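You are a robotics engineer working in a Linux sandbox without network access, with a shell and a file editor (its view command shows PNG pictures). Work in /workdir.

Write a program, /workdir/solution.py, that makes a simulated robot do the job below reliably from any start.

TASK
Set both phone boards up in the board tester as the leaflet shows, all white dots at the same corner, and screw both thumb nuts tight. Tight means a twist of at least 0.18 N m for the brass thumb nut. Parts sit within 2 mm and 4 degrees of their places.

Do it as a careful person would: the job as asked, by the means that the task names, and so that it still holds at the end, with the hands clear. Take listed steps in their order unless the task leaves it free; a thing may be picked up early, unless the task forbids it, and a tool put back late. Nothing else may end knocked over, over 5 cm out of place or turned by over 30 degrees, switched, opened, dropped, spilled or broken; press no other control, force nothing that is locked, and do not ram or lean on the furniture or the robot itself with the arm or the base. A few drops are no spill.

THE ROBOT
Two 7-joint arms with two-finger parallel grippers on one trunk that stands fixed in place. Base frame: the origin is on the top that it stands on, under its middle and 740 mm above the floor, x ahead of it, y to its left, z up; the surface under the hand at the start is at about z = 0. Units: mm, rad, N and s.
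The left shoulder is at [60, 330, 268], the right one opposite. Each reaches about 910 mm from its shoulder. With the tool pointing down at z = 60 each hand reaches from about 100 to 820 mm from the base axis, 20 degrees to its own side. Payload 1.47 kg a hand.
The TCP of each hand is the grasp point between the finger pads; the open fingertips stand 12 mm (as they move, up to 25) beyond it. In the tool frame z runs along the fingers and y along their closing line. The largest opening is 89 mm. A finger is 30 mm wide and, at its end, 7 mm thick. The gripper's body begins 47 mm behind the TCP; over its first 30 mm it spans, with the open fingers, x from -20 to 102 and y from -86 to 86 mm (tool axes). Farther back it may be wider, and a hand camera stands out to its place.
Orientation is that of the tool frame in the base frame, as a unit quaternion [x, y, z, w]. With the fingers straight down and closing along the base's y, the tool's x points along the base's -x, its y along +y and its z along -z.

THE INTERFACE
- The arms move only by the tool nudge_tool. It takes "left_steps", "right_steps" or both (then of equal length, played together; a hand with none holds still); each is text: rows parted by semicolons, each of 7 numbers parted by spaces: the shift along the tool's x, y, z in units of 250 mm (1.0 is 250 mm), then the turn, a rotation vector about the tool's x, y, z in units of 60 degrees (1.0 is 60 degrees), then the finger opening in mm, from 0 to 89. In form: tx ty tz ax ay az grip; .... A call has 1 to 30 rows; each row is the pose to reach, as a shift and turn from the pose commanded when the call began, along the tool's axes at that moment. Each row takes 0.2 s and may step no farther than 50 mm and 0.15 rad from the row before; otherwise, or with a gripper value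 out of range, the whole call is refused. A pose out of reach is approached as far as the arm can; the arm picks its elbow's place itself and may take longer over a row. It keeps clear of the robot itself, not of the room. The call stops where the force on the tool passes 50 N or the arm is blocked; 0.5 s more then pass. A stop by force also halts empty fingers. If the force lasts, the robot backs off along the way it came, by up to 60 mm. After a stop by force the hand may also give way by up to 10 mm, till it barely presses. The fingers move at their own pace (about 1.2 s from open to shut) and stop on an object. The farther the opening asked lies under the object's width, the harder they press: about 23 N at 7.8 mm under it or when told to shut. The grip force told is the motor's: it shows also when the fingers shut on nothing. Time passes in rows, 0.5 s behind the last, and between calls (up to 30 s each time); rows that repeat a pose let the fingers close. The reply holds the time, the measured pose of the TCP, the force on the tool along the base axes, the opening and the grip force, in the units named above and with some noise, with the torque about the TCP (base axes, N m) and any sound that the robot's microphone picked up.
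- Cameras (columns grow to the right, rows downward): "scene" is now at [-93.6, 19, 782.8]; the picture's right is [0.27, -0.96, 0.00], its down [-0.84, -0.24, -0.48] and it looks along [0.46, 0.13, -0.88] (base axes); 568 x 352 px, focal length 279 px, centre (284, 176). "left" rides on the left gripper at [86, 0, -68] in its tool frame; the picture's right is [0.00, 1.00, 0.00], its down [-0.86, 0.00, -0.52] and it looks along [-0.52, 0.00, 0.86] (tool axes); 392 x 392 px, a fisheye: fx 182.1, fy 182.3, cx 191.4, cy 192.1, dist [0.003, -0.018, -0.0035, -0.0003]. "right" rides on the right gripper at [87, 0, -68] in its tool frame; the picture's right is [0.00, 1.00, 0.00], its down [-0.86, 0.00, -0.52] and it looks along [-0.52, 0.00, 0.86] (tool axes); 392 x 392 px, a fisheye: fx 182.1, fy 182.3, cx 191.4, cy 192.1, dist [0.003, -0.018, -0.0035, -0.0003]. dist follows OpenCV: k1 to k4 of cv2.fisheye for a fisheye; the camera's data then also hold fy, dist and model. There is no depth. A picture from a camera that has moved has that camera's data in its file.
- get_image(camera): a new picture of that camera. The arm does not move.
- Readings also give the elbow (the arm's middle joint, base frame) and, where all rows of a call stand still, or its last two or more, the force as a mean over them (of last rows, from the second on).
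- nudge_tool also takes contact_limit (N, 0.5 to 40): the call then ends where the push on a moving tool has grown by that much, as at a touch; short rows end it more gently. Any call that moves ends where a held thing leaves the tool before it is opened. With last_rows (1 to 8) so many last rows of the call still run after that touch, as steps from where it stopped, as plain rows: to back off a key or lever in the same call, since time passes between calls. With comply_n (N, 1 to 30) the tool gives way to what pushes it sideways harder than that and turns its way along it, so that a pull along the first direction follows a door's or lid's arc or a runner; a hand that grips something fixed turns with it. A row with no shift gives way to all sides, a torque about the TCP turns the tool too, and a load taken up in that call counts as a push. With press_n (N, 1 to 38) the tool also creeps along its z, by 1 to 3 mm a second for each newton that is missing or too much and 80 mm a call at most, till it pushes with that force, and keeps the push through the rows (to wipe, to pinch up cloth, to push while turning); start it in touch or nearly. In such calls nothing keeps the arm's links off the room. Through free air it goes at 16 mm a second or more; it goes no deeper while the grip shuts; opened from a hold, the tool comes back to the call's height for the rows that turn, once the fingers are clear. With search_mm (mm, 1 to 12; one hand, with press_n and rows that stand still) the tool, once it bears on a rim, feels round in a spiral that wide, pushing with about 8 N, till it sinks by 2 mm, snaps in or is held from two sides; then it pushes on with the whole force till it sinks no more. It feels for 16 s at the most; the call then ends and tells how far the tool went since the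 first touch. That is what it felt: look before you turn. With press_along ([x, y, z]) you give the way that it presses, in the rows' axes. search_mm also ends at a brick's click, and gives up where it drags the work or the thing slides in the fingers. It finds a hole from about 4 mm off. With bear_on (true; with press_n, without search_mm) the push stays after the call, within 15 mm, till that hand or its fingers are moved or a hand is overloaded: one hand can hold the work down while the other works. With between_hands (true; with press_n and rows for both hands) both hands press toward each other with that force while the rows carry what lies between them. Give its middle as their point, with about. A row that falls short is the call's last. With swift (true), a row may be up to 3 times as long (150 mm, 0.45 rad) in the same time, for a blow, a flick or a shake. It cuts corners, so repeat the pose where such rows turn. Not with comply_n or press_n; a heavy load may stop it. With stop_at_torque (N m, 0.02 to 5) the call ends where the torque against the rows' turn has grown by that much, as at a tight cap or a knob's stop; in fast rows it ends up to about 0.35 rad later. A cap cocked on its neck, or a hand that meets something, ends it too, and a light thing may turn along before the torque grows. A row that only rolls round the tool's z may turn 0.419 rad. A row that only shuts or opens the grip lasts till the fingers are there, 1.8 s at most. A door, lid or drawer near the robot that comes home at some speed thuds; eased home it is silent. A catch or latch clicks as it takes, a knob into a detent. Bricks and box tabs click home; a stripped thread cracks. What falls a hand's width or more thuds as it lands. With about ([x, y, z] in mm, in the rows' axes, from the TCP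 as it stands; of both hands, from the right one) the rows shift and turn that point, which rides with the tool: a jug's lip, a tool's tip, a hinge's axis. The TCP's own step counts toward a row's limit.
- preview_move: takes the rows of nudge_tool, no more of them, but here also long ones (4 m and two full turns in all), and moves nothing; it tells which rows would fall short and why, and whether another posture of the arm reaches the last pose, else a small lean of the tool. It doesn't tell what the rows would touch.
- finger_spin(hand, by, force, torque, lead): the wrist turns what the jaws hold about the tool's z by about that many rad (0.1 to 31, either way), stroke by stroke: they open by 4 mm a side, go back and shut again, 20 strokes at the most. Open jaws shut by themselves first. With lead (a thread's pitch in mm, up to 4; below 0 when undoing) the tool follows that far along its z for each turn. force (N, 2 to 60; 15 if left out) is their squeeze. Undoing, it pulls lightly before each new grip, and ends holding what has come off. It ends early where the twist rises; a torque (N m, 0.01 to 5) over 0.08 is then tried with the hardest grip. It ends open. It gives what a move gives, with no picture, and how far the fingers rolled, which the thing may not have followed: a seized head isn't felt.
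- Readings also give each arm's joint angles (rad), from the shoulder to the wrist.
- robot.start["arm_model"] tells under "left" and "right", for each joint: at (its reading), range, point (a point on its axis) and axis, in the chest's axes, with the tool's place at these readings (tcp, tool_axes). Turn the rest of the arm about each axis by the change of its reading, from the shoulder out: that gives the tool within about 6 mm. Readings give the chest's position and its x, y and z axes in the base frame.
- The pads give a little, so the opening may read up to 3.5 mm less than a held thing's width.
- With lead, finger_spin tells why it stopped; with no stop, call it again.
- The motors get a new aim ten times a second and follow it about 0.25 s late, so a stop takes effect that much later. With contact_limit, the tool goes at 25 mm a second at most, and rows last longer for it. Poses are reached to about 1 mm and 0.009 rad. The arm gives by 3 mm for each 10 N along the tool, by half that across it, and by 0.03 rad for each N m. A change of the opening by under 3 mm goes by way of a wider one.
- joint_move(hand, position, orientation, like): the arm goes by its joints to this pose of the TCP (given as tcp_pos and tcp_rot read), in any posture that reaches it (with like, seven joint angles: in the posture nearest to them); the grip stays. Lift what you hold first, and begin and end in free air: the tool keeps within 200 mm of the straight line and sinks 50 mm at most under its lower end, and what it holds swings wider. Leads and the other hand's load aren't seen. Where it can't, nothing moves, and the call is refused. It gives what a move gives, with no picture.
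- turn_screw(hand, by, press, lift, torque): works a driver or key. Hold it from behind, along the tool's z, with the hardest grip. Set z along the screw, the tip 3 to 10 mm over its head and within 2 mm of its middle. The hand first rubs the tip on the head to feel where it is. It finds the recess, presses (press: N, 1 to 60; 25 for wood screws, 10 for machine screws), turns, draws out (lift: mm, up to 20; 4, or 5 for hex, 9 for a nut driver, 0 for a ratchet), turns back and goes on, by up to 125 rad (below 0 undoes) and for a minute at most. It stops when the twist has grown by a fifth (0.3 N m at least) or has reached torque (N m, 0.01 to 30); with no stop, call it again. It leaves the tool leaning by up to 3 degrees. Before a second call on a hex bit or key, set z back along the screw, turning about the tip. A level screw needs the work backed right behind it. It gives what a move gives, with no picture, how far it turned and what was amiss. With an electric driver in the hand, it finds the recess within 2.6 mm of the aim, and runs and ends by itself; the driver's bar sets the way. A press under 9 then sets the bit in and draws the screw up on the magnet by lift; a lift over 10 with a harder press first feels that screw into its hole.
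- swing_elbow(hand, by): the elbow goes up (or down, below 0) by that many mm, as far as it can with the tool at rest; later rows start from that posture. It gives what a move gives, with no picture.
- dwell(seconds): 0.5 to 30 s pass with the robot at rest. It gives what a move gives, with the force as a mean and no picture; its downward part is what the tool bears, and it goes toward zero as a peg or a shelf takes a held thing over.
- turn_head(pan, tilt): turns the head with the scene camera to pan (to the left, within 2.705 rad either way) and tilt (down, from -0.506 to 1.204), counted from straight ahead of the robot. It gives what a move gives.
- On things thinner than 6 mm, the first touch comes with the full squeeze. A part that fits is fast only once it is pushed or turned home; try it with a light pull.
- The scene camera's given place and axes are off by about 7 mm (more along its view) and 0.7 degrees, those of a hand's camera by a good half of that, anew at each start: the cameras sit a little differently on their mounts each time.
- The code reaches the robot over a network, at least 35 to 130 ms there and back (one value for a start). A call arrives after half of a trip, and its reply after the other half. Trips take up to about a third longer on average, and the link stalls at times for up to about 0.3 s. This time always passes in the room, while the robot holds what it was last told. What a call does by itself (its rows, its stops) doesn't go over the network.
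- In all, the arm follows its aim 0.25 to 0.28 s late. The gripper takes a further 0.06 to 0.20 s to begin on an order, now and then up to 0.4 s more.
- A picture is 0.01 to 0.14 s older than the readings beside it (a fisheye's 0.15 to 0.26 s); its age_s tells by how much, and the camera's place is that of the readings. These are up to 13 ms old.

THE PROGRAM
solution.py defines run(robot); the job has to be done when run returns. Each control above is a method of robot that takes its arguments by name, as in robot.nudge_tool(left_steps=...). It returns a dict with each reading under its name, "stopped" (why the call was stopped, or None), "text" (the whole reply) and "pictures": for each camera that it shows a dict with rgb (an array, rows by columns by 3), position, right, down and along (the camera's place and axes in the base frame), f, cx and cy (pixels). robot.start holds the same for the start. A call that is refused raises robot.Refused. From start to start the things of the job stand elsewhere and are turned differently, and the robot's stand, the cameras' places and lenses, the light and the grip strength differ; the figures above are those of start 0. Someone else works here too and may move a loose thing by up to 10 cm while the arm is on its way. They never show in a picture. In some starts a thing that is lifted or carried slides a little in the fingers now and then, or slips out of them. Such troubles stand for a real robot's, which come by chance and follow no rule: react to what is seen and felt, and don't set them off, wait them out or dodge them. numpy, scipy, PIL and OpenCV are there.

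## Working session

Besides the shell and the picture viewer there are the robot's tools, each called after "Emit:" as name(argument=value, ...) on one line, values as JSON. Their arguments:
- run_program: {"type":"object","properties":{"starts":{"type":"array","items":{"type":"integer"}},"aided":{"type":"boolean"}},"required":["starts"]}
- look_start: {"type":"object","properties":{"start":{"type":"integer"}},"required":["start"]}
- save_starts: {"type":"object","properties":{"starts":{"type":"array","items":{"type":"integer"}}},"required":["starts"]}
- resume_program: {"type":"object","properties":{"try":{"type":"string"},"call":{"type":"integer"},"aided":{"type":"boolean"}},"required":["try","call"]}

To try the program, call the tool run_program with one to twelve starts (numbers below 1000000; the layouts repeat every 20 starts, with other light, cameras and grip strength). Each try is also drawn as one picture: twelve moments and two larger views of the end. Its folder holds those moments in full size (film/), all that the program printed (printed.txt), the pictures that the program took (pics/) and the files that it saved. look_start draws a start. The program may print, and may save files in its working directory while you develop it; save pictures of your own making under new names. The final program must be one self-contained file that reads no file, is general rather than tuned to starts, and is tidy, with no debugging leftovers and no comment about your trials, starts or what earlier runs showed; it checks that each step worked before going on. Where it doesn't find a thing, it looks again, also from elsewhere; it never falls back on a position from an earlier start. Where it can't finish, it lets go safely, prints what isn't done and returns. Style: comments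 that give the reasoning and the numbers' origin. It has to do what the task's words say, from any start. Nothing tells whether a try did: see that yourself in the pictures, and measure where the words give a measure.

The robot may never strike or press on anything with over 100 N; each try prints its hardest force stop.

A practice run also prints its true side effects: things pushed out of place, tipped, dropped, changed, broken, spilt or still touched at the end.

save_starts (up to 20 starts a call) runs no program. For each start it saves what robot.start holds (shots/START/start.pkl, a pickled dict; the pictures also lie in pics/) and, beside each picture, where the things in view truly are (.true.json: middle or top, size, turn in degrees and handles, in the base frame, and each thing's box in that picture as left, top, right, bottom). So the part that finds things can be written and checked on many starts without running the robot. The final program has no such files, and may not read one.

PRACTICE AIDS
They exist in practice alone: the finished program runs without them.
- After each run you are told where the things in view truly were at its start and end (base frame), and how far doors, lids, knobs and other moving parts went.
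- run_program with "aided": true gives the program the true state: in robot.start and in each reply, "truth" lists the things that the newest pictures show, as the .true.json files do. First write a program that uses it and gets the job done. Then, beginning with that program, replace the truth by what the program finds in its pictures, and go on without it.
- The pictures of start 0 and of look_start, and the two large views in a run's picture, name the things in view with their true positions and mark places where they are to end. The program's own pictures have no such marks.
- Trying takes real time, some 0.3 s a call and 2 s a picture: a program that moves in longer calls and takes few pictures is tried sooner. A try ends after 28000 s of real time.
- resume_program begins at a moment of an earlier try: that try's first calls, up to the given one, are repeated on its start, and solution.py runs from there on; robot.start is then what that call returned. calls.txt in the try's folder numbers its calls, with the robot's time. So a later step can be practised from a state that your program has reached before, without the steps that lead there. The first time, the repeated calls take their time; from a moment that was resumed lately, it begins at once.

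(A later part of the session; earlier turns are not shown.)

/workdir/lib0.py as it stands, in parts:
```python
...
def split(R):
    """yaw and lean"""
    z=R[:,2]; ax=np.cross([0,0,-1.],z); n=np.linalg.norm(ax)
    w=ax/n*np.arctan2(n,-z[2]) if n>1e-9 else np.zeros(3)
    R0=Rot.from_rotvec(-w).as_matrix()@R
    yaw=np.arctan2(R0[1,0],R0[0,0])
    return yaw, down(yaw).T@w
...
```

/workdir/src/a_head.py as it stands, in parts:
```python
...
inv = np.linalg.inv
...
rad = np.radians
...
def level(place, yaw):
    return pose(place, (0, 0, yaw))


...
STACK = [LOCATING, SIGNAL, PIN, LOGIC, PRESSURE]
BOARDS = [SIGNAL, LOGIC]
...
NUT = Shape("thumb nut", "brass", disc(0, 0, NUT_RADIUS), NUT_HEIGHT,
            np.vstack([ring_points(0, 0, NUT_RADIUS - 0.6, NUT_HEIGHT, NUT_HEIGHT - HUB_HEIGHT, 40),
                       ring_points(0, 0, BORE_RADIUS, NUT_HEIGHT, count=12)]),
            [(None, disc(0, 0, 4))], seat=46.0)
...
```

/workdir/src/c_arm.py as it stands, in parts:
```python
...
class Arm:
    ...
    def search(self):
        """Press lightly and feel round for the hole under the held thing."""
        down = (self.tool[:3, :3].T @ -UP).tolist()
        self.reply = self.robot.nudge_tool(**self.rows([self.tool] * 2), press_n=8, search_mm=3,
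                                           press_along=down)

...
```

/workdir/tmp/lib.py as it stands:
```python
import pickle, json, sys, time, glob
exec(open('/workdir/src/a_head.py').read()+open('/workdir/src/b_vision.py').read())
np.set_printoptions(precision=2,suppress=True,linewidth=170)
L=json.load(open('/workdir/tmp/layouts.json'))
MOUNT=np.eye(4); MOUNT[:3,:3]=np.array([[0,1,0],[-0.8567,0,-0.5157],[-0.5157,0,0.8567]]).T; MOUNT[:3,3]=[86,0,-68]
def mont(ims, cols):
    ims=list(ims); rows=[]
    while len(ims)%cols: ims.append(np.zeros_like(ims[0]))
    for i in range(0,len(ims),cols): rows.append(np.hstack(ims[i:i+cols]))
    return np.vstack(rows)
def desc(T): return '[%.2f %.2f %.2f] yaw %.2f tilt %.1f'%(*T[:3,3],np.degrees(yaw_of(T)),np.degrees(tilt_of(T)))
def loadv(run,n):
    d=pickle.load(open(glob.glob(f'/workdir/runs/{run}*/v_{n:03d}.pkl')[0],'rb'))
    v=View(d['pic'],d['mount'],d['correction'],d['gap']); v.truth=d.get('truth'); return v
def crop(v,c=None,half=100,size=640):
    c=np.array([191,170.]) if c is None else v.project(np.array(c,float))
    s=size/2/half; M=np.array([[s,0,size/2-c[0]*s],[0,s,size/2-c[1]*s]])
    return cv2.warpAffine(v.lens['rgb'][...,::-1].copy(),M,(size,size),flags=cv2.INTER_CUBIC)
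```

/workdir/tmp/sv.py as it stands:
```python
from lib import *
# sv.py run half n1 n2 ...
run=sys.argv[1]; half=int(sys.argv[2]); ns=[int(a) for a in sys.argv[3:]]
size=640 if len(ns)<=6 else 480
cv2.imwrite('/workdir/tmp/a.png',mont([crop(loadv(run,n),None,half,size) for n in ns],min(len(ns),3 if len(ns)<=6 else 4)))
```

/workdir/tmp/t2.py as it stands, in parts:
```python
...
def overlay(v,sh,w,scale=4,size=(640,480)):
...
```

View /workdir/runs/016_start17/film.png

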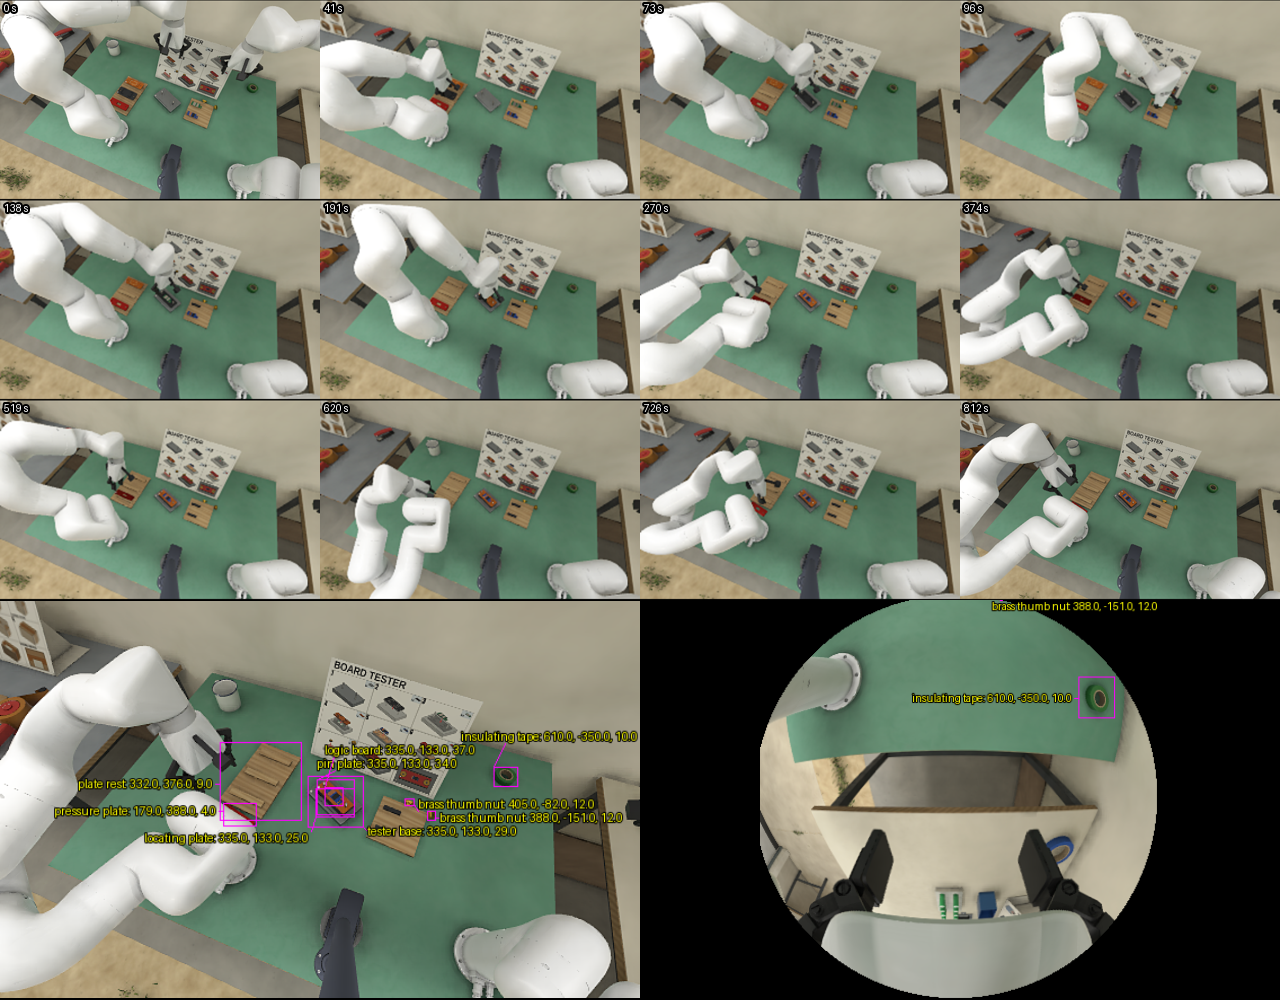

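```bash
cd /workdir && awk '$1>296 && $1<364' runs/016_start7/printed.txt | grep -v "preview\|spot" | cut -c1-170 | head -30; echo; awk '$1>495 && $1<730' runs/016_start17/printed.txt | grep -E "look|grip [23]|SETBACK|SLIDE|measure|feel" | cut -c1-190 | head -60
```

```text
 296.8 #262 look 21 left [381.9 81.2 99.6] yaw -20.6 lean [-0.1  0.1] j7 17 elbow z 561
 296.8    fit_edges tester base [416.53 70.98 0.21] yaw -20.81 tilt 0.0 q 0.95 n 118 TRUE [417.0, 72.0] yaw -21.0 tilt 0 z [0.0, 58.0] 
 296.8    fit_edges pin plate [416.55 71.41 29.21] yaw -20.85 tilt 0.0 q 0.88 n 100 TRUE [416.0, 72.0] yaw -21.0 tilt 0 z [29.0, 38.0] 
 296.8 OFF logic board [-0.23 0.46 0.00] yaw -0.22 tilt 0.0 q 0.84  TRUE [416.0, 73.0] yaw -21.0 tilt 0 z [35.0, 38.0]
 296.8    fit_edges logic board [416.50 71.92 35.21] yaw -21.06 tilt 0.0 q 0.84 n 73 TRUE [416.0, 73.0] yaw -21.0 tilt 0 z [35.0, 38.0] 
 296.8 << sits True
 305.1 #288 look 22 left [162.5 241.4 101.1] yaw 75.9 lean [-0.2 30. ] j7 138 elbow z 506
 305.1    measure pressure plate [174.60 297.61 16.53] yaw -100.60 tilt 0.0 q 0.97 n 128 TRUE [175.0, 299.0] yaw -101.0 tilt 0 z [17.0, 25.0] 
 305.1    fit_edges pressure plate [174.60 297.55 17.00] yaw -100.59 tilt 0.0 q 0.95 n 126 TRUE [175.0, 299.0] yaw -101.0 tilt 0 z [17.0, 25.0] 
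 305.1 >> take pressure plate  
 310.3   grip 54.0 gap 54.1 force 0.2 F [0.4, -0.5, -0.3] z 100.8
 315.3 #325   approach in 4 calls miss [ 0.02 -0.47 -0.73] rot [-0.04  0.12  0.12]
 317.5 #326   feel from [ 0.02 -0.47 11.27] free miss [ 0.32 -0.07  0.27] rot [0.05 0.01 0.18] z 46.8 F [-0.5, 0.0, -0.8] gap 54.1
 317.5   settle in 0 calls miss [ 0.32 -0.07  0.27]
 319.5   grip 32.0 gap 40.0 force 27.9 F [0.1, 0.4, 0.9] z 46.9
 325.4 #333 look 23 left [467.3 48.0 99.5] yaw 159.0 lean [-0.3 29.8] j7 175 elbow z 452
 325.4    measure_held pressure plate [413.40 68.09 68.63] yaw -20.80 tilt 0.4 q 0.90 n 107 TRUE [413.0, 69.0] yaw -21.0 tilt 0 z [69.0, 78.0] 
 325.4 SLIDE pressure plate [-1.46 -0.68 -0.72] yaw 0.44 tilt 0.0 q 0.90
 325.4    fit_edges tester base [416.57 70.87 -0.28] yaw -20.91 tilt 0.0 q 0.96 n 64 TRUE [417.0, 72.0] yaw -21.0 tilt 0 z [0.0, 58.0] 
 330.3 #338   approach in 4 calls miss [ 0.01 -0.04 -0.05] rot [0.11 0.13 0.03]
 332.8 #339   feel from [ 0.    0.   24.95] TOUCH miss [ 0.1   0.3  13.55] rot [-0.  0. -0.] z 78.9 F [-0.6, 0.6, -2.2] gap 40.0
 350.6 #340 TEXT ['the left tool went since the first touch: [-0.7, -1.2, -2.7]']
 351.4 #341   feel from [ 0.    0.   -0.55] free miss [ 0.    0.   -0.55] rot [0.02 0.11 0.01] z 64.8 F [2.9, -2.0, 3.7] gap 40.0
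 353.0   grip 50.0 gap 49.5 force 0.1 F [-0.1, 0.3, -0.2] z 64.7
 355.6   grip 89.0 gap 88.4 force 0.1 F [-0.3, -0.1, 0.1] z 97.4
 355.6 >> sits pressure plate
 363.6 #350 look 24 left [381.5 81.9 101.2] yaw -20.6 lean [-0.2  0. ] j7 17 elbow z 561
 363.6    fit_edges tester base [416.04 69.82 0.13] yaw -21.85 tilt 0.0 q 0.85 n 105 TRUE [416.0, 71.0] yaw -22.0 tilt 0 z [0.0, 58.0] 
 363.6 OFF pressure plate [-0.61 0.25 0.00] yaw 0.34 tilt 0.0 q 0.86 dot 0.62 TRUE [415.0, 71.0] yaw -21.0 tilt 0 z [38.0, 46.0]
 363.6    fit_edges pressure plate [415.56 70.28 38.13] yaw -21.51 tilt 0.0 q 0.86 n 114 TRUE [415.0, 71.0] yaw -21.0 tilt 0 z [38.0, 46.0] 

 502.7 #536 look 39 left [259.8 351.9 99.8] yaw 84.5 lean [-0.2 -0.3] j7 83 elbow z 493
 502.7    measure pressure plate [271.05 387.64 11.64] yaw -95.59 tilt 0.0 q 0.60 n 79 TRUE [271.0, 387.0] yaw -96.0 tilt 19 z [9.0, 29.0] 
 502.7    measure pressure plate [271.05 387.77 11.37] yaw -95.61 tilt 0.0 q 0.63 n 83 TRUE [271.0, 387.0] yaw -96.0 tilt 19 z [9.0, 29.0] 
 512.5 #545 look 40 left [273.9 424.7 99.6] yaw -95.5 lean [0.  0.3] j7 -83 elbow z 453
 512.5    measure pressure plate [271.33 386.65 13.87] yaw 84.44 tilt 0.0 q 0.57 n 75 TRUE [271.0, 387.0] yaw -96.0 tilt 19 z [9.0, 29.0] 
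 512.5    measure pressure plate [270.29 386.52 16.17] yaw -95.53 tilt 19.2 q 0.99 n 99 TRUE [271.0, 387.0] yaw -96.0 tilt 19 z [9.0, 29.0] 
 516.2 #553 look 41 left [283.3 421.2 99.5] yaw -95.5 lean [-19.2  -0.5] j7 -81 elbow z 524
 516.2    measure pressure plate [270.20 386.47 15.75] yaw -95.64 tilt 19.9 q 0.97 n 128 TRUE [271.0, 387.0] yaw -96.0 tilt 19 z [9.0, 29.0] 
 526.6 #563   feel from [-0.27 -0.54 11.49] free miss [-0.37  0.96  1.09] rot [-0.1  -0.02  0.07] z 40.6 F [1.0, 1.1, 3.2] gap 53.4
 528.6   grip 32.0 gap 40.0 force 16.0 F [0.0, -1.1, 5.1] z 40.0
 533.8 #570 look 42 left [354.0 164.6 99.0] yaw -117.6 lean [0.2 0.3] j7 -72 elbow z 554
 533.8    measure_held pressure plate [354.88 164.66 72.38] yaw -117.53 tilt 4.1 q 0.93 n 89 TRUE [354.0, 165.0] yaw -118.0 tilt 5 z [69.0, 82.0] 
 533.8 SLIDE pressure plate [-0.22 0.75 -0.86] yaw 0.06 tilt 4.3 q 0.93
 542.4 #576   feel from [ 0.    0.   26.33] TOUCH miss [ 0.1   0.9  12.33] rot [ 0. -0. -0.] z 74.1 F [-1.6, -0.1, -1.0] gap 40.0
 558.1 #577 TEXT ['the left tool went since the first touch: [-1.2, 2.5, -5.2]', 'stopped in row 2 (left hand): it sank and bears again, or is held from two sides; the commanded pose is now 
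 558.9 #578   feel from [ 0.    0.   -1.27] free miss [ 0.    0.   -1.17] rot [-0. -0. -0.] z 60.6 F [0.3, -1.0, -1.8] gap 40.6
 564.8 #586 look 43 left [353.5 164.0 101.2] yaw -117.7 lean [-0.2 -0. ] j7 -73 elbow z 559
 564.8 SETBACK the pressure plate is not in its place
 569.0 #596 look 44 left [353.2 165.0 99.5] yaw -118.8 lean [0.8 1.5] j7 -76 elbow z 555
 569.0    measure pressure plate [335.43 132.54 39.84] yaw -118.13 tilt 0.0 q 0.84 n 111 TRUE [335.0, 133.0] yaw -119.0 tilt 0 z [38.0, 46.0] 
 572.4 #605 look 45 left [352.0 164.3 99.6] yaw -117.9 lean [0.1 0. ] j7 -73 elbow z 558
 575.0 #613 look 46 left [353.5 163.5 99.7] yaw -118.4 lean [ 0.1 -0. ] j7 -74 elbow z 558
 575.0    measure pressure plate [335.56 132.33 39.80] yaw -118.24 tilt 0.0 q 0.84 n 111 TRUE [335.0, 133.0] yaw -119.0 tilt 0 z [38.0, 46.0] 
 585.2 #623   feel from [ 0.64 -0.13 12.92] free miss [-0.36  0.57  0.02] rot [ 0.02 -0.26  0.34] z 65.1 F [-0.2, 0.0, -0.9] gap 53.9
 586.9   grip 32.0 gap 39.9 force 19.9 F [-0.1, 0.1, 0.5] z 64.9
 588.1 SETBACK the pressure plate has to come off again
 594.7 #629   feel from [ 1.91  0.5  39.5 ] TOUCH miss [ 2.51  2.4  32.9 ] rot [-0.23  0.74  0.01] z 71.0 F [0.4, 1.1, -1.1] gap 39.9
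 602.3 #640 look 47 left [364.3 181.2 98.7] yaw -117.4 lean [0.2 0.1] j7 -41 elbow z 386
 602.3    measure logic board [334.89 131.21 39.37] yaw -117.05 tilt 0.0 q 0.95 n 102 TRUE [335.0, 133.0] yaw -118.0 tilt 0 z [35.0, 38.0] 
 606.7 #650 look 48 left [352.3 163.7 99.9] yaw -117.9 lean [0.2 0.1] j7 -52 elbow z 503
 611.2 #660 look 49 left [209.4 425.1 99.4] yaw -96.5 lean [-0.8  0.2] j7 -84 elbow z 298
 611.2    measure pressure plate [195.86 384.24 29.52] yaw 84.18 tilt 28.3 q 0.51 n 46 TRUE [199.0, 393.0] yaw -95.0 tilt 18 z [0.0, 20.0] 
 611.2    measure pressure plate [200.56 392.39 7.02] yaw -94.94 tilt 18.1 q 0.99 n 99 TRUE [199.0, 393.0] yaw -95.0 tilt 18 z [0.0, 20.0] 
 616.6 #679 look 50 left [195.1 421.7 100.7] yaw -97.4 lean [18.2 14.7] j7 -114 elbow z 225
 616.6    measure pressure plate [200.41 392.87 7.15] yaw -94.92 tilt 18.9 q 1.00 n 132 TRUE [199.0, 393.0] yaw -95.0 tilt 18 z [0.0, 20.0] 
 627.7 #700   feel from [ 0.19 -0.31 11.54] free miss [-0.11 -0.21  0.44] rot [-0.01  0.12 -0.26] z 35.7 F [-0.5, 0.6, 1.7] gap 53.6
 629.4   grip 32.0 gap 40.1 force 19.7 F [-0.2, -0.7, 0.4] z 35.7
 631.0 SETBACK the pressure plate slipped out of the fingers
 636.8 #716 look 51 left [193.3 421.3 100.1] yaw -95.0 lean [ 0.2 15. ] j7 -95 elbow z 315
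 636.8    measure pressure plate [170.50 398.17 1.11] yaw 82.42 tilt 0.0 q 0.00 n 0 TRUE [170.0, 398.0] yaw -98.0 tilt 180 z [0.0, 8.0] 
 636.8    measure pressure plate [170.71 398.09 1.15] yaw 82.36 tilt 2.0 q 0.00 n 0 TRUE [170.0, 398.0] yaw -98.0 tilt 180 z [0.0, 8.0] 
 636.8    measure pressure plate [170.74 398.09 1.32] yaw -97.59 tilt 1.6 q 0.90 n 90 TRUE [170.0, 398.0] yaw -98.0 tilt 180 z [0.0, 8.0] 
 649.1 #730   feel from [ 0.39 -1.1  12.16] free miss [-0.01  1.1  -0.04] rot [ 0.1   0.05 -0.03] z 28.3 F [-0.8, -0.2, 0.2] gap 53.4
 651.8   grip 32.0 gap 40.1 force 19.7 F [0.8, -0.7, 0.1] z 28.3
 657.4 #737 look 52 left [344.5 144.9 100.2] yaw -118.0 lean [-0.  15.4] j7 -67 elbow z 502
 657.4    measure_held pressure plate [341.94 139.87 70.46] yaw -117.89 tilt 4.8 q 0.83 n 91 TRUE [341.0, 140.0] yaw -118.0 tilt 175 z [65.0, 82.0] 
 657.4 SLIDE pressure plate [-0.96 0.37 -1.42] yaw 0.07 tilt 4.8 q 0.83
 664.0 #743   feel from [ 0.    0.   25.46] TOUCH miss [-0.3   0.2  23.66] rot [-0.01 -0.03 -0.15] z 86.9 F [-0.9, 0.3, -0.4] gap 40.1
 667.3 #744 TEXT ['the left tool went since the first touch: [-0.4, 0.2, -17.9]', 'stopped in row 2 (left hand): it sank and bears again, or is held from two sides; the commanded pose is now
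 668.5 #745   feel from [0.   0.   4.86] TOUCH miss [0.2  0.   4.86] rot [-0.  0.  0.] z 68.1 F [0.0, 0.1, 0.0] gap 40.1
 674.6 #753 look 53 left [352.1 163.8 99.6] yaw -118.2 lean [0.2 0.1] j7 -59 elbow z 529
 674.6 SETBACK the pressure plate is not in its place
 678.7 #763 look 54 left [353.4 163.9 99.2] yaw -118.2 lean [-0.4 -0.3] j7 -60 elbow z 532
 678.7    measure pressure plate [335.36 131.84 39.58] yaw 62.31 tilt 0.0 q 0.81 n 107 TRUE [335.0, 132.0] yaw -118.0 tilt 180 z [38.0, 46.0] 
 681.4 #772 look 55 left [353.0 164.7 99.5] yaw -117.7 lean [0. 0.] j7 -59 elbow z 532
 684.0 #780 look 56 left [352.2 164.5 100.3] yaw -117.7 lean [0. 0.] j7 -59 elbow z 534
 684.0    measure pressure plate [335.23 131.78 39.37] yaw 62.26 tilt 0.0 q 0.81 n 107 TRUE [335.0, 132.0] yaw -118.0 tilt 180 z [38.0, 46.0] 
 693.6 #790   feel from [ 0.07  0.02 11.14] free miss [-0.03  0.72  1.24] rot [-0.24  0.39  0.  ] z 65.9 F [0.2, 0.2, 0.5] gap 53.5
 695.8   grip 32.0 gap 40.0 force 16.3 F [-2.0, 1.8, 1.7] z 64.3
 697.0 SETBACK the pressure plate has to come off again
```

```bash
cd /workdir && python3 tmp/sv.py 016_start17 130 19 20 21 26 27 28
```

```text
(no output)
```

View /workdir/tmp/a.png

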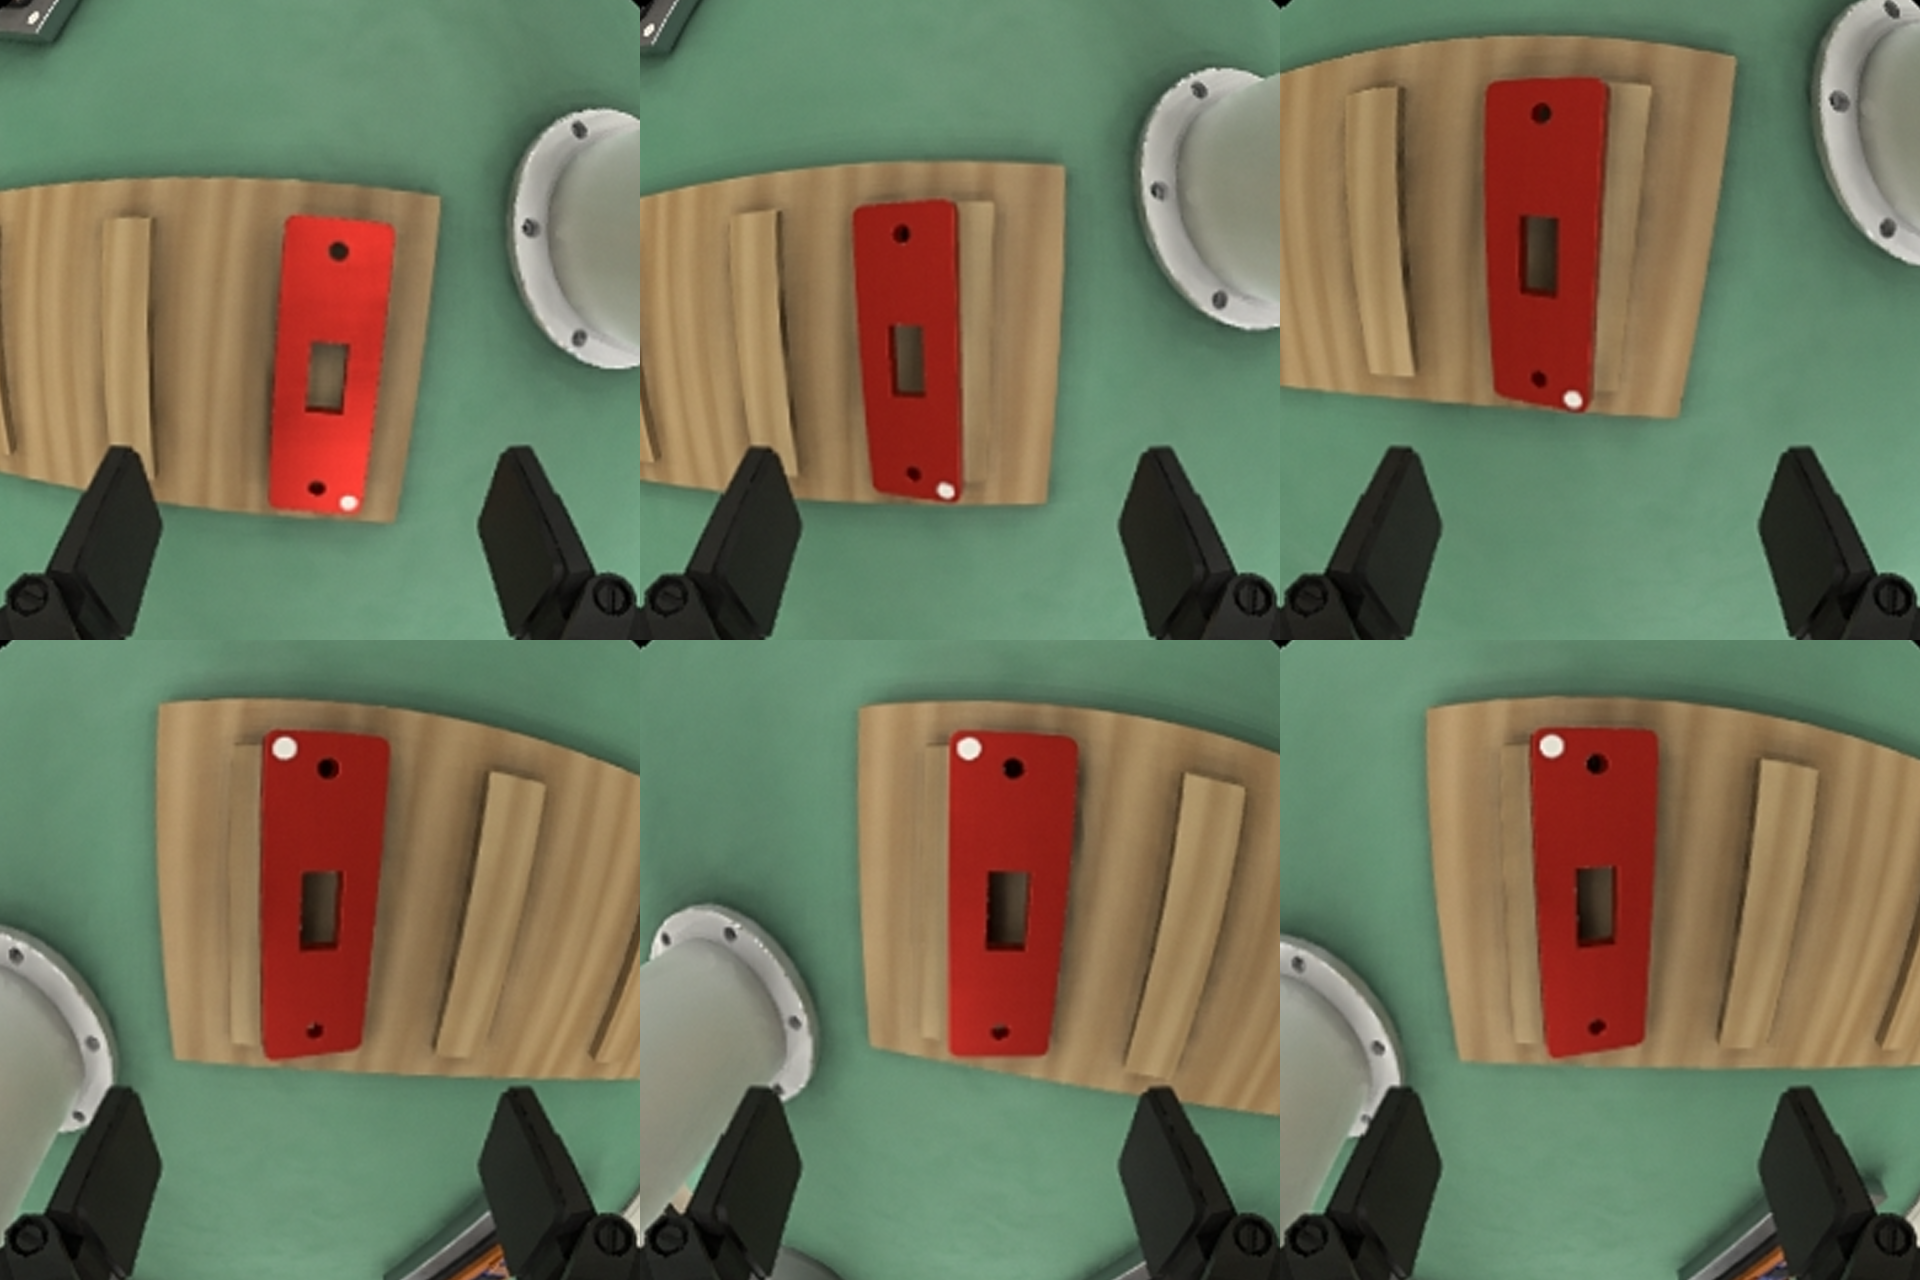

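```bash
cd /workdir && (awk '$1>90.5 && $1<141' runs/016_start7/printed.txt; echo; awk '$1>213 && $1<258' runs/016_start7/printed.txt; echo; awk '$1>74.5 && $1<120' runs/016_start17/printed.txt) | grep -E "^$|look|grip [13]|SLIDE|measure|feel|settle|fit_edges|OFF" | sed 's/rot \[[^]]*\]//; s/elbow.*//' | cut -c1-165; grep -h calibrate -A0 runs/016_start7/printed.txt; grep -h "corr" runs/01[3-6]*/printed.txt | cut -c1-220
```

```text
  99.7 #86 look 9 left [369.0 -17.7 99.8] yaw -74.8 lean [0.1 0.1] j7 -25 
  99.7    measure signal board [386.54 -67.83 16.32] yaw -75.59 tilt 0.0 q 0.98 n 101 TRUE [386.0, -67.0] yaw -76.0 tilt 0 z [17.0, 20.0] 
  99.7    fit_edges signal board [386.58 -67.97 17.00] yaw -75.60 tilt 0.0 q 0.99 n 102 TRUE [386.0, -67.0] yaw -76.0 tilt 0 z [17.0, 20.0] 
 110.8 #96   feel from [ 0.02  0.27 12.58] free miss [-0.48 -1.03 -0.62]  z 39.2 F [-0.4, 0.0, -0.1] gap 39.6
 115.7   settle in 6 calls miss [ 0.42  0.27 -0.42]
 117.6   grip 18.0 gap 26.0 force 24.3 F [1.1, 0.3, 0.3] z 39.4
 122.7 #108 look 10 left [383.0 82.8 99.8] yaw -21.1 lean [-0.1  0.1] j7 16 
 122.7    measure_held signal board [378.75 84.24 74.10] yaw -19.32 tilt 1.9 q 0.91 n 48 TRUE [382.0, 85.0] yaw -21.0 tilt 1 z [77.0, 81.0] 
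 122.7 SLIDE signal board [-4.63 0.43 -3.28] yaw 1.59 tilt 1.6 q 0.91
 122.7    fit_edges tester base [416.48 71.14 0.08] yaw -20.78 tilt 0.0 q 0.97 n 92 TRUE [416.0, 72.0] yaw -21.0 tilt 0 z [0.0, 58.0] 
 122.7    fit_edges locating plate [416.76 71.21 20.08] yaw -20.48 tilt 0.0 q 0.96 n 86 TRUE [417.0, 72.0] yaw -21.0 tilt 0 z [20.0, 29.0] 
 131.3 #114   feel from [0.24 0.18 7.35] free miss [-0.86 -0.12  1.35]  z 54.6 F [-1.6, 0.7, 2.6] gap 26.0
 133.7   settle in 3 calls miss [ 0.04 -0.12  0.  ]
 134.9   grip 36.0 gap 36.0 force 0.2 F [0.3, 0.7, -0.6] z 53.2
 140.3 #125 look 11 left [382.0 81.6 101.4] yaw -20.6 lean [0.1 0.1] j7 17 
 140.3    fit_edges tester base [416.82 71.01 0.26] yaw -20.76 tilt 0.0 q 0.94 n 117 TRUE [417.0, 72.0] yaw -21.0 tilt 0 z [0.0, 58.0] 
 140.3    fit_edges locating plate [417.01 70.63 20.25] yaw -20.86 tilt 0.0 q 0.83 n 100 TRUE [417.0, 71.0] yaw -21.0 tilt 0 z [20.0, 29.0] 
 140.3 OFF signal board [-2.99 -0.94 -0.00] yaw 0.99 tilt 0.0 q 0.49  TRUE [420.0, 70.0] yaw -21.0 tilt 4 z [26.0, 33.0]
 140.3    fit_edges signal board [413.88 70.82 26.25] yaw -19.87 tilt 0.0 q 0.49 n 41 TRUE [420.0, 70.0] yaw -21.0 tilt 4 z [26.0, 33.0] 
 140.3    measure signal board [420.15 69.05 25.72] yaw -21.25 tilt 0.0 q 0.85 n 79 TRUE [420.0, 70.0] yaw -21.0 tilt 4 z [26.0, 33.0] 

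 224.2 #199 look 17 left [299.0 -35.1 100.4] yaw -74.8 lean [-0.1 -0. ] j7 -19 
 224.2    measure logic board [316.95 -85.78 17.10] yaw -75.61 tilt 0.0 q 0.99 n 96 TRUE [317.0, -85.0] yaw -76.0 tilt 0 z [17.0, 20.0] 
 224.2    fit_edges logic board [316.95 -85.76 17.00] yaw -75.61 tilt 0.0 q 0.99 n 96 TRUE [317.0, -85.0] yaw -76.0 tilt 0 z [17.0, 20.0] 
 235.6 #209   feel from [-0.25 -0.24 11.98] free miss [ 0.35 -0.24 -0.22]  z 39.6 F [-0.6, 1.1, -0.3] gap 40.0
 235.6   settle in 0 calls miss [ 0.35 -0.24 -0.22]
 237.5   grip 18.0 gap 26.1 force 24.4 F [-0.4, 0.0, 1.0] z 39.7
 242.6 #215 look 18 left [381.3 82.6 100.0] yaw -20.6 lean [ 0.2 -0.1] j7 17 
 242.6    measure_held logic board [379.42 80.39 77.27] yaw -19.63 tilt 0.1 q 0.89 n 47 TRUE [380.0, 85.0] yaw -21.0 tilt 0 z [77.0, 80.0] 
 242.6 SLIDE logic board [-0.65 -2.33 -0.01] yaw 1.07 tilt 0.0 q 0.89
 242.6    fit_edges tester base [416.40 71.06 0.17] yaw -20.80 tilt 0.0 q 0.97 n 93 TRUE [417.0, 72.0] yaw -21.0 tilt 0 z [0.0, 58.0] 
 242.6    fit_edges pin plate [416.75 70.78 29.17] yaw -20.94 tilt 0.0 q 0.95 n 71 TRUE [417.0, 71.0] yaw -21.0 tilt 0 z [29.0, 38.0] 
 250.0 #221   feel from [ 0.2  -0.32  6.82] TOUCH miss [-0.3   0.78  4.02]  z 63.4 F [-0.3, 0.6, 1.0] gap 26.1
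 250.8   settle in 1 calls miss [ 0.2  -0.22  0.1 ]
 252.0   grip 36.0 gap 36.1 force 0.0 F [-0.2, -0.1, 0.0] z 63.4
 257.2 #230 look 19 left [381.9 82.0 100.8] yaw -21.0 lean [-0.2  0.2] j7 17 
 257.2    fit_edges tester base [416.53 70.96 0.43] yaw -20.78 tilt 0.0 q 0.94 n 116 TRUE [417.0, 72.0] yaw -21.0 tilt 0 z [0.0, 58.0] 
 257.2    fit_edges pin plate [416.85 70.64 29.43] yaw -20.89 tilt 0.0 q 0.86 n 98 TRUE [417.0, 71.0] yaw -21.0 tilt 0 z [29.0, 38.0] 
 257.2 OFF logic board [-0.89 2.13 0.00] yaw -0.31 tilt 0.0 q 0.91  TRUE [417.0, 73.0] yaw -21.0 tilt 7 z [35.0, 43.0]
 257.2    fit_edges logic board [416.78 72.95 35.43] yaw -21.20 tilt 0.0 q 0.91 n 79 TRUE [417.0, 73.0] yaw -21.0 tilt 7 z [35.0, 43.0] 
 257.2    measure logic board [417.42 72.64 39.03] yaw -21.25 tilt 0.0 q 0.85 n 74 TRUE [417.0, 73.0] yaw -21.0 tilt 7 z [35.0, 43.0] 

  82.7 #76 look 8 left [367.8 8.2 97.6] yaw -97.4 lean [ 0.1 -0.3] j7 -51 
  82.7    measure signal board [362.99 -43.44 17.99] yaw -94.69 tilt 0.0 q 0.97 n 100 TRUE [362.0, -43.0] yaw -95.0 tilt 0 z [17.0, 20.0] 
  82.7    fit_edges signal board [363.01 -43.21 17.00] yaw -94.68 tilt 0.0 q 0.97 n 100 TRUE [362.0, -43.0] yaw -95.0 tilt 0 z [17.0, 20.0] 
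  93.8 #86   feel from [-0.81  0.11 12.18] free miss [-0.21 -0.29 -0.82]  z 39.0 F [0.8, -0.5, -0.1] gap 39.5
  94.5   settle in 1 calls miss [ 0.09 -0.49  0.08]
  96.5   grip 18.0 gap 25.9 force 19.6 F [0.8, 0.4, 0.0] z 39.9
 101.3 #93 look 9 left [354.5 164.5 101.4] yaw -117.5 lean [ 0.  -0.2] j7 -84 
 101.3    measure_held signal board [355.82 166.94 78.50] yaw -117.00 tilt 0.8 q 0.96 n 48 TRUE [354.0, 166.0] yaw -118.0 tilt 0 z [79.0, 82.0] 
 101.3 SLIDE signal board [-2.21 0.32 -0.00] yaw 0.54 tilt 0.9 q 0.96
 101.3    fit_edges tester base [336.40 131.89 -0.04] yaw -117.76 tilt 0.0 q 1.00 n 94 TRUE [336.0, 132.0] yaw -118.0 tilt 0 z [0.0, 58.0] 
 101.3    fit_edges locating plate [336.44 131.28 19.96] yaw -117.75 tilt 0.0 q 0.96 n 85 TRUE [336.0, 132.0] yaw -118.0 tilt 0 z [20.0, 29.0] 
 109.1 #99   feel from [-1.21  0.17  7.09] TOUCH miss [0.49 0.47 4.29]  z 54.6 F [0.4, -0.4, 0.9] gap 25.9
 113.0   settle in 5 calls miss [ 0.09 -0.13 -0.2 ]
 114.2   grip 36.0 gap 36.1 force 0.0 F [0.1, 0.3, 0.1] z 53.6
 119.5 #112 look 10 left [353.5 164.7 99.4] yaw -117.9 lean [ 0.2 -0.2] j7 -85 
 119.5    fit_edges tester base [336.42 132.04 0.22] yaw -117.64 tilt 0.0 q 0.95 n 118 TRUE [336.0, 132.0] yaw -118.0 tilt 0 z [0.0, 58.0] 
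 119.5    fit_edges locating plate [335.71 131.72 20.22] yaw -117.72 tilt 0.0 q 0.87 n 104 TRUE [335.0, 132.0] yaw -118.0 tilt 0 z [20.0, 29.0] 
 119.5 OFF signal board [1.48 0.48 0.00] yaw 1.60 tilt 0.0 q 0.83  TRUE [335.0, 130.0] yaw -116.0 tilt 4 z [26.0, 33.0]
 119.5    fit_edges signal board [335.45 130.18 26.22] yaw -116.12 tilt 0.0 q 0.83 n 77 TRUE [335.0, 130.0] yaw -116.0 tilt 4 z [26.0, 33.0] 
 119.5    measure signal board [335.19 129.54 28.63] yaw -116.23 tilt 0.0 q 0.97 n 90 TRUE [335.0, 130.0] yaw -116.0 tilt 4 z [26.0, 33.0] 
   0.0 >> calibrate
  28.6    fit_edges tester base [256.77 22.27 0.00] yaw 84.51 tilt 0.0 q 0.98 n 487 TRUE [256.0, 22.0] yaw 85.0 tilt 0 z [0.0, 58.0] corr [-0.89  3.06  0.14] [-0.38  0.12  0.11]
  28.8    fit_edges tester base [304.72 62.77 0.00] yaw -81.56 tilt 0.0 q 0.95 n 473 TRUE [305.0, 63.0] yaw -82.0 tilt 0 z [0.0, 58.0] corr [1.45 0.32 1.69] [ 0.01  0.16 -0.27]
  29.9    fit_edges tester base [336.52 132.20 0.00] yaw -117.40 tilt 0.0 q 0.98 n 484 TRUE [336.0, 132.0] yaw -118.0 tilt 0 z [0.0, 58.0] corr [-1.37  3.46  1.27] [-0.03  0.63 -0.33]
  30.7    fit_edges tester base [397.61 79.62 0.00] yaw 173.70 tilt 0.0 q 0.99 n 490 TRUE [398.0, 79.0] yaw 173.0 tilt 0 z [0.0, 58.0] corr [0.74 0.03 0.39] [-0.3  -0.17 -0.36]
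  30.2    fit_edges tester base [132.01 94.93 -0.00] yaw 91.51 tilt 0.0 q 0.99 n 492 TRUE [133.0, 95.0] yaw 92.0 tilt 0 z [0.0, 58.0] corr [-1.6   2.08 -8.02] [-0.44  0.08 -0.06]
  30.2    fit_edges tester base [336.34 132.04 -0.00] yaw -117.72 tilt 0.0 q 0.98 n 485 TRUE [336.0, 132.0] yaw -118.0 tilt 0 z [0.0, 58.0] corr [-0.96  3.06  1.2 ] [-0.18  0.5  -0.03]
  30.2    fit_edges tester base [416.67 70.93 0.00] yaw -20.81 tilt 0.0 q 0.96 n 473 TRUE [416.0, 72.0] yaw -21.0 tilt 0 z [0.0, 58.0] corr [1.48 0.43 1.59] [-0.17  0.42 -0.03]
```

```bash
cd /workdir && cat > tmp/held.py <<'EOF'
from lib import *
import re
def held_cases(pattern='runs/01[3-9]_*'):
    """(run, look number, shape, expected pose, line)"""
    out=[]
    for d in sorted(glob.glob('/workdir/'+pattern)):
        lines=open(d+'/printed.txt').read().split('\n'); n=None
        for i,l in enumerate(lines):
            m=re.search(r'look (\d+) ',l)
            if m: n=int(m[1])
            m=re.search(r'measure_held (\w+ \w+) \[(\S+) (\S+) (\S+)\] yaw (\S+) tilt (\S+)',l)
            if m and 'SLIDE' in lines[i+1]:
                s=re.search(r'\[(\S+) (\S+) (\S+)\] yaw (\S+)',lines[i+1])
                sh=[x for x in STACK+[NUT] if x.name==m[1]][0]
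                w=level([float(m[k]) for k in (2,3,4)],rad(float(m[5])))
                out.append((d.split('/')[-1],n,sh,w@inv(level([float(s[k]) for k in (1,2,3)],rad(float(s[4])))),lines[i+1].split('SLIDE')[1]))
    return out
EOF
cat > tmp/t19.py <<'EOF'
from held import *
from t2 import overlay
ims=[]
for run,n,sh,e,l in held_cases():
    if sh in BOARDS:
        v=loadv(run,n); print(run,n,l)
        ims.append(overlay(v,sh,e,size=(520,520)))
cv2.imwrite('tmp/a.png',mont(ims,3))
EOF
python3 tmp/t19.py
```

```text
013_start0 12  [0.26 -0.54 -0.01] yaw -0.47 tilt 0.1
013_start0 21  [-0.33 0.57 -0.02] yaw -0.21 tilt 0.0
013_start1 12  [1.00 -0.26 0.02] yaw 0.03 tilt 0.2
013_start1 21  [0.71 -0.55 0.01] yaw 0.74 tilt 7.2
015_start2 10  signal board [0.40 -0.31 -0.01] yaw -0.24 tilt 1.7 q 1.00
015_start2 17  logic board [0.17 -0.79 -0.03] yaw -0.06 tilt 1.7 q 0.98
016_start17 9  signal board [-2.21 0.32 -0.00] yaw 0.54 tilt 0.9 q 0.96
016_start17 17  logic board [-1.34 -0.16 0.88] yaw 0.03 tilt 0.8 q 0.89
016_start7 10  signal board [-4.63 0.43 -3.28] yaw 1.59 tilt 1.6 q 0.91
016_start7 18  logic board [-0.65 -2.33 -0.01] yaw 1.07 tilt 0.0 q 0.89
```

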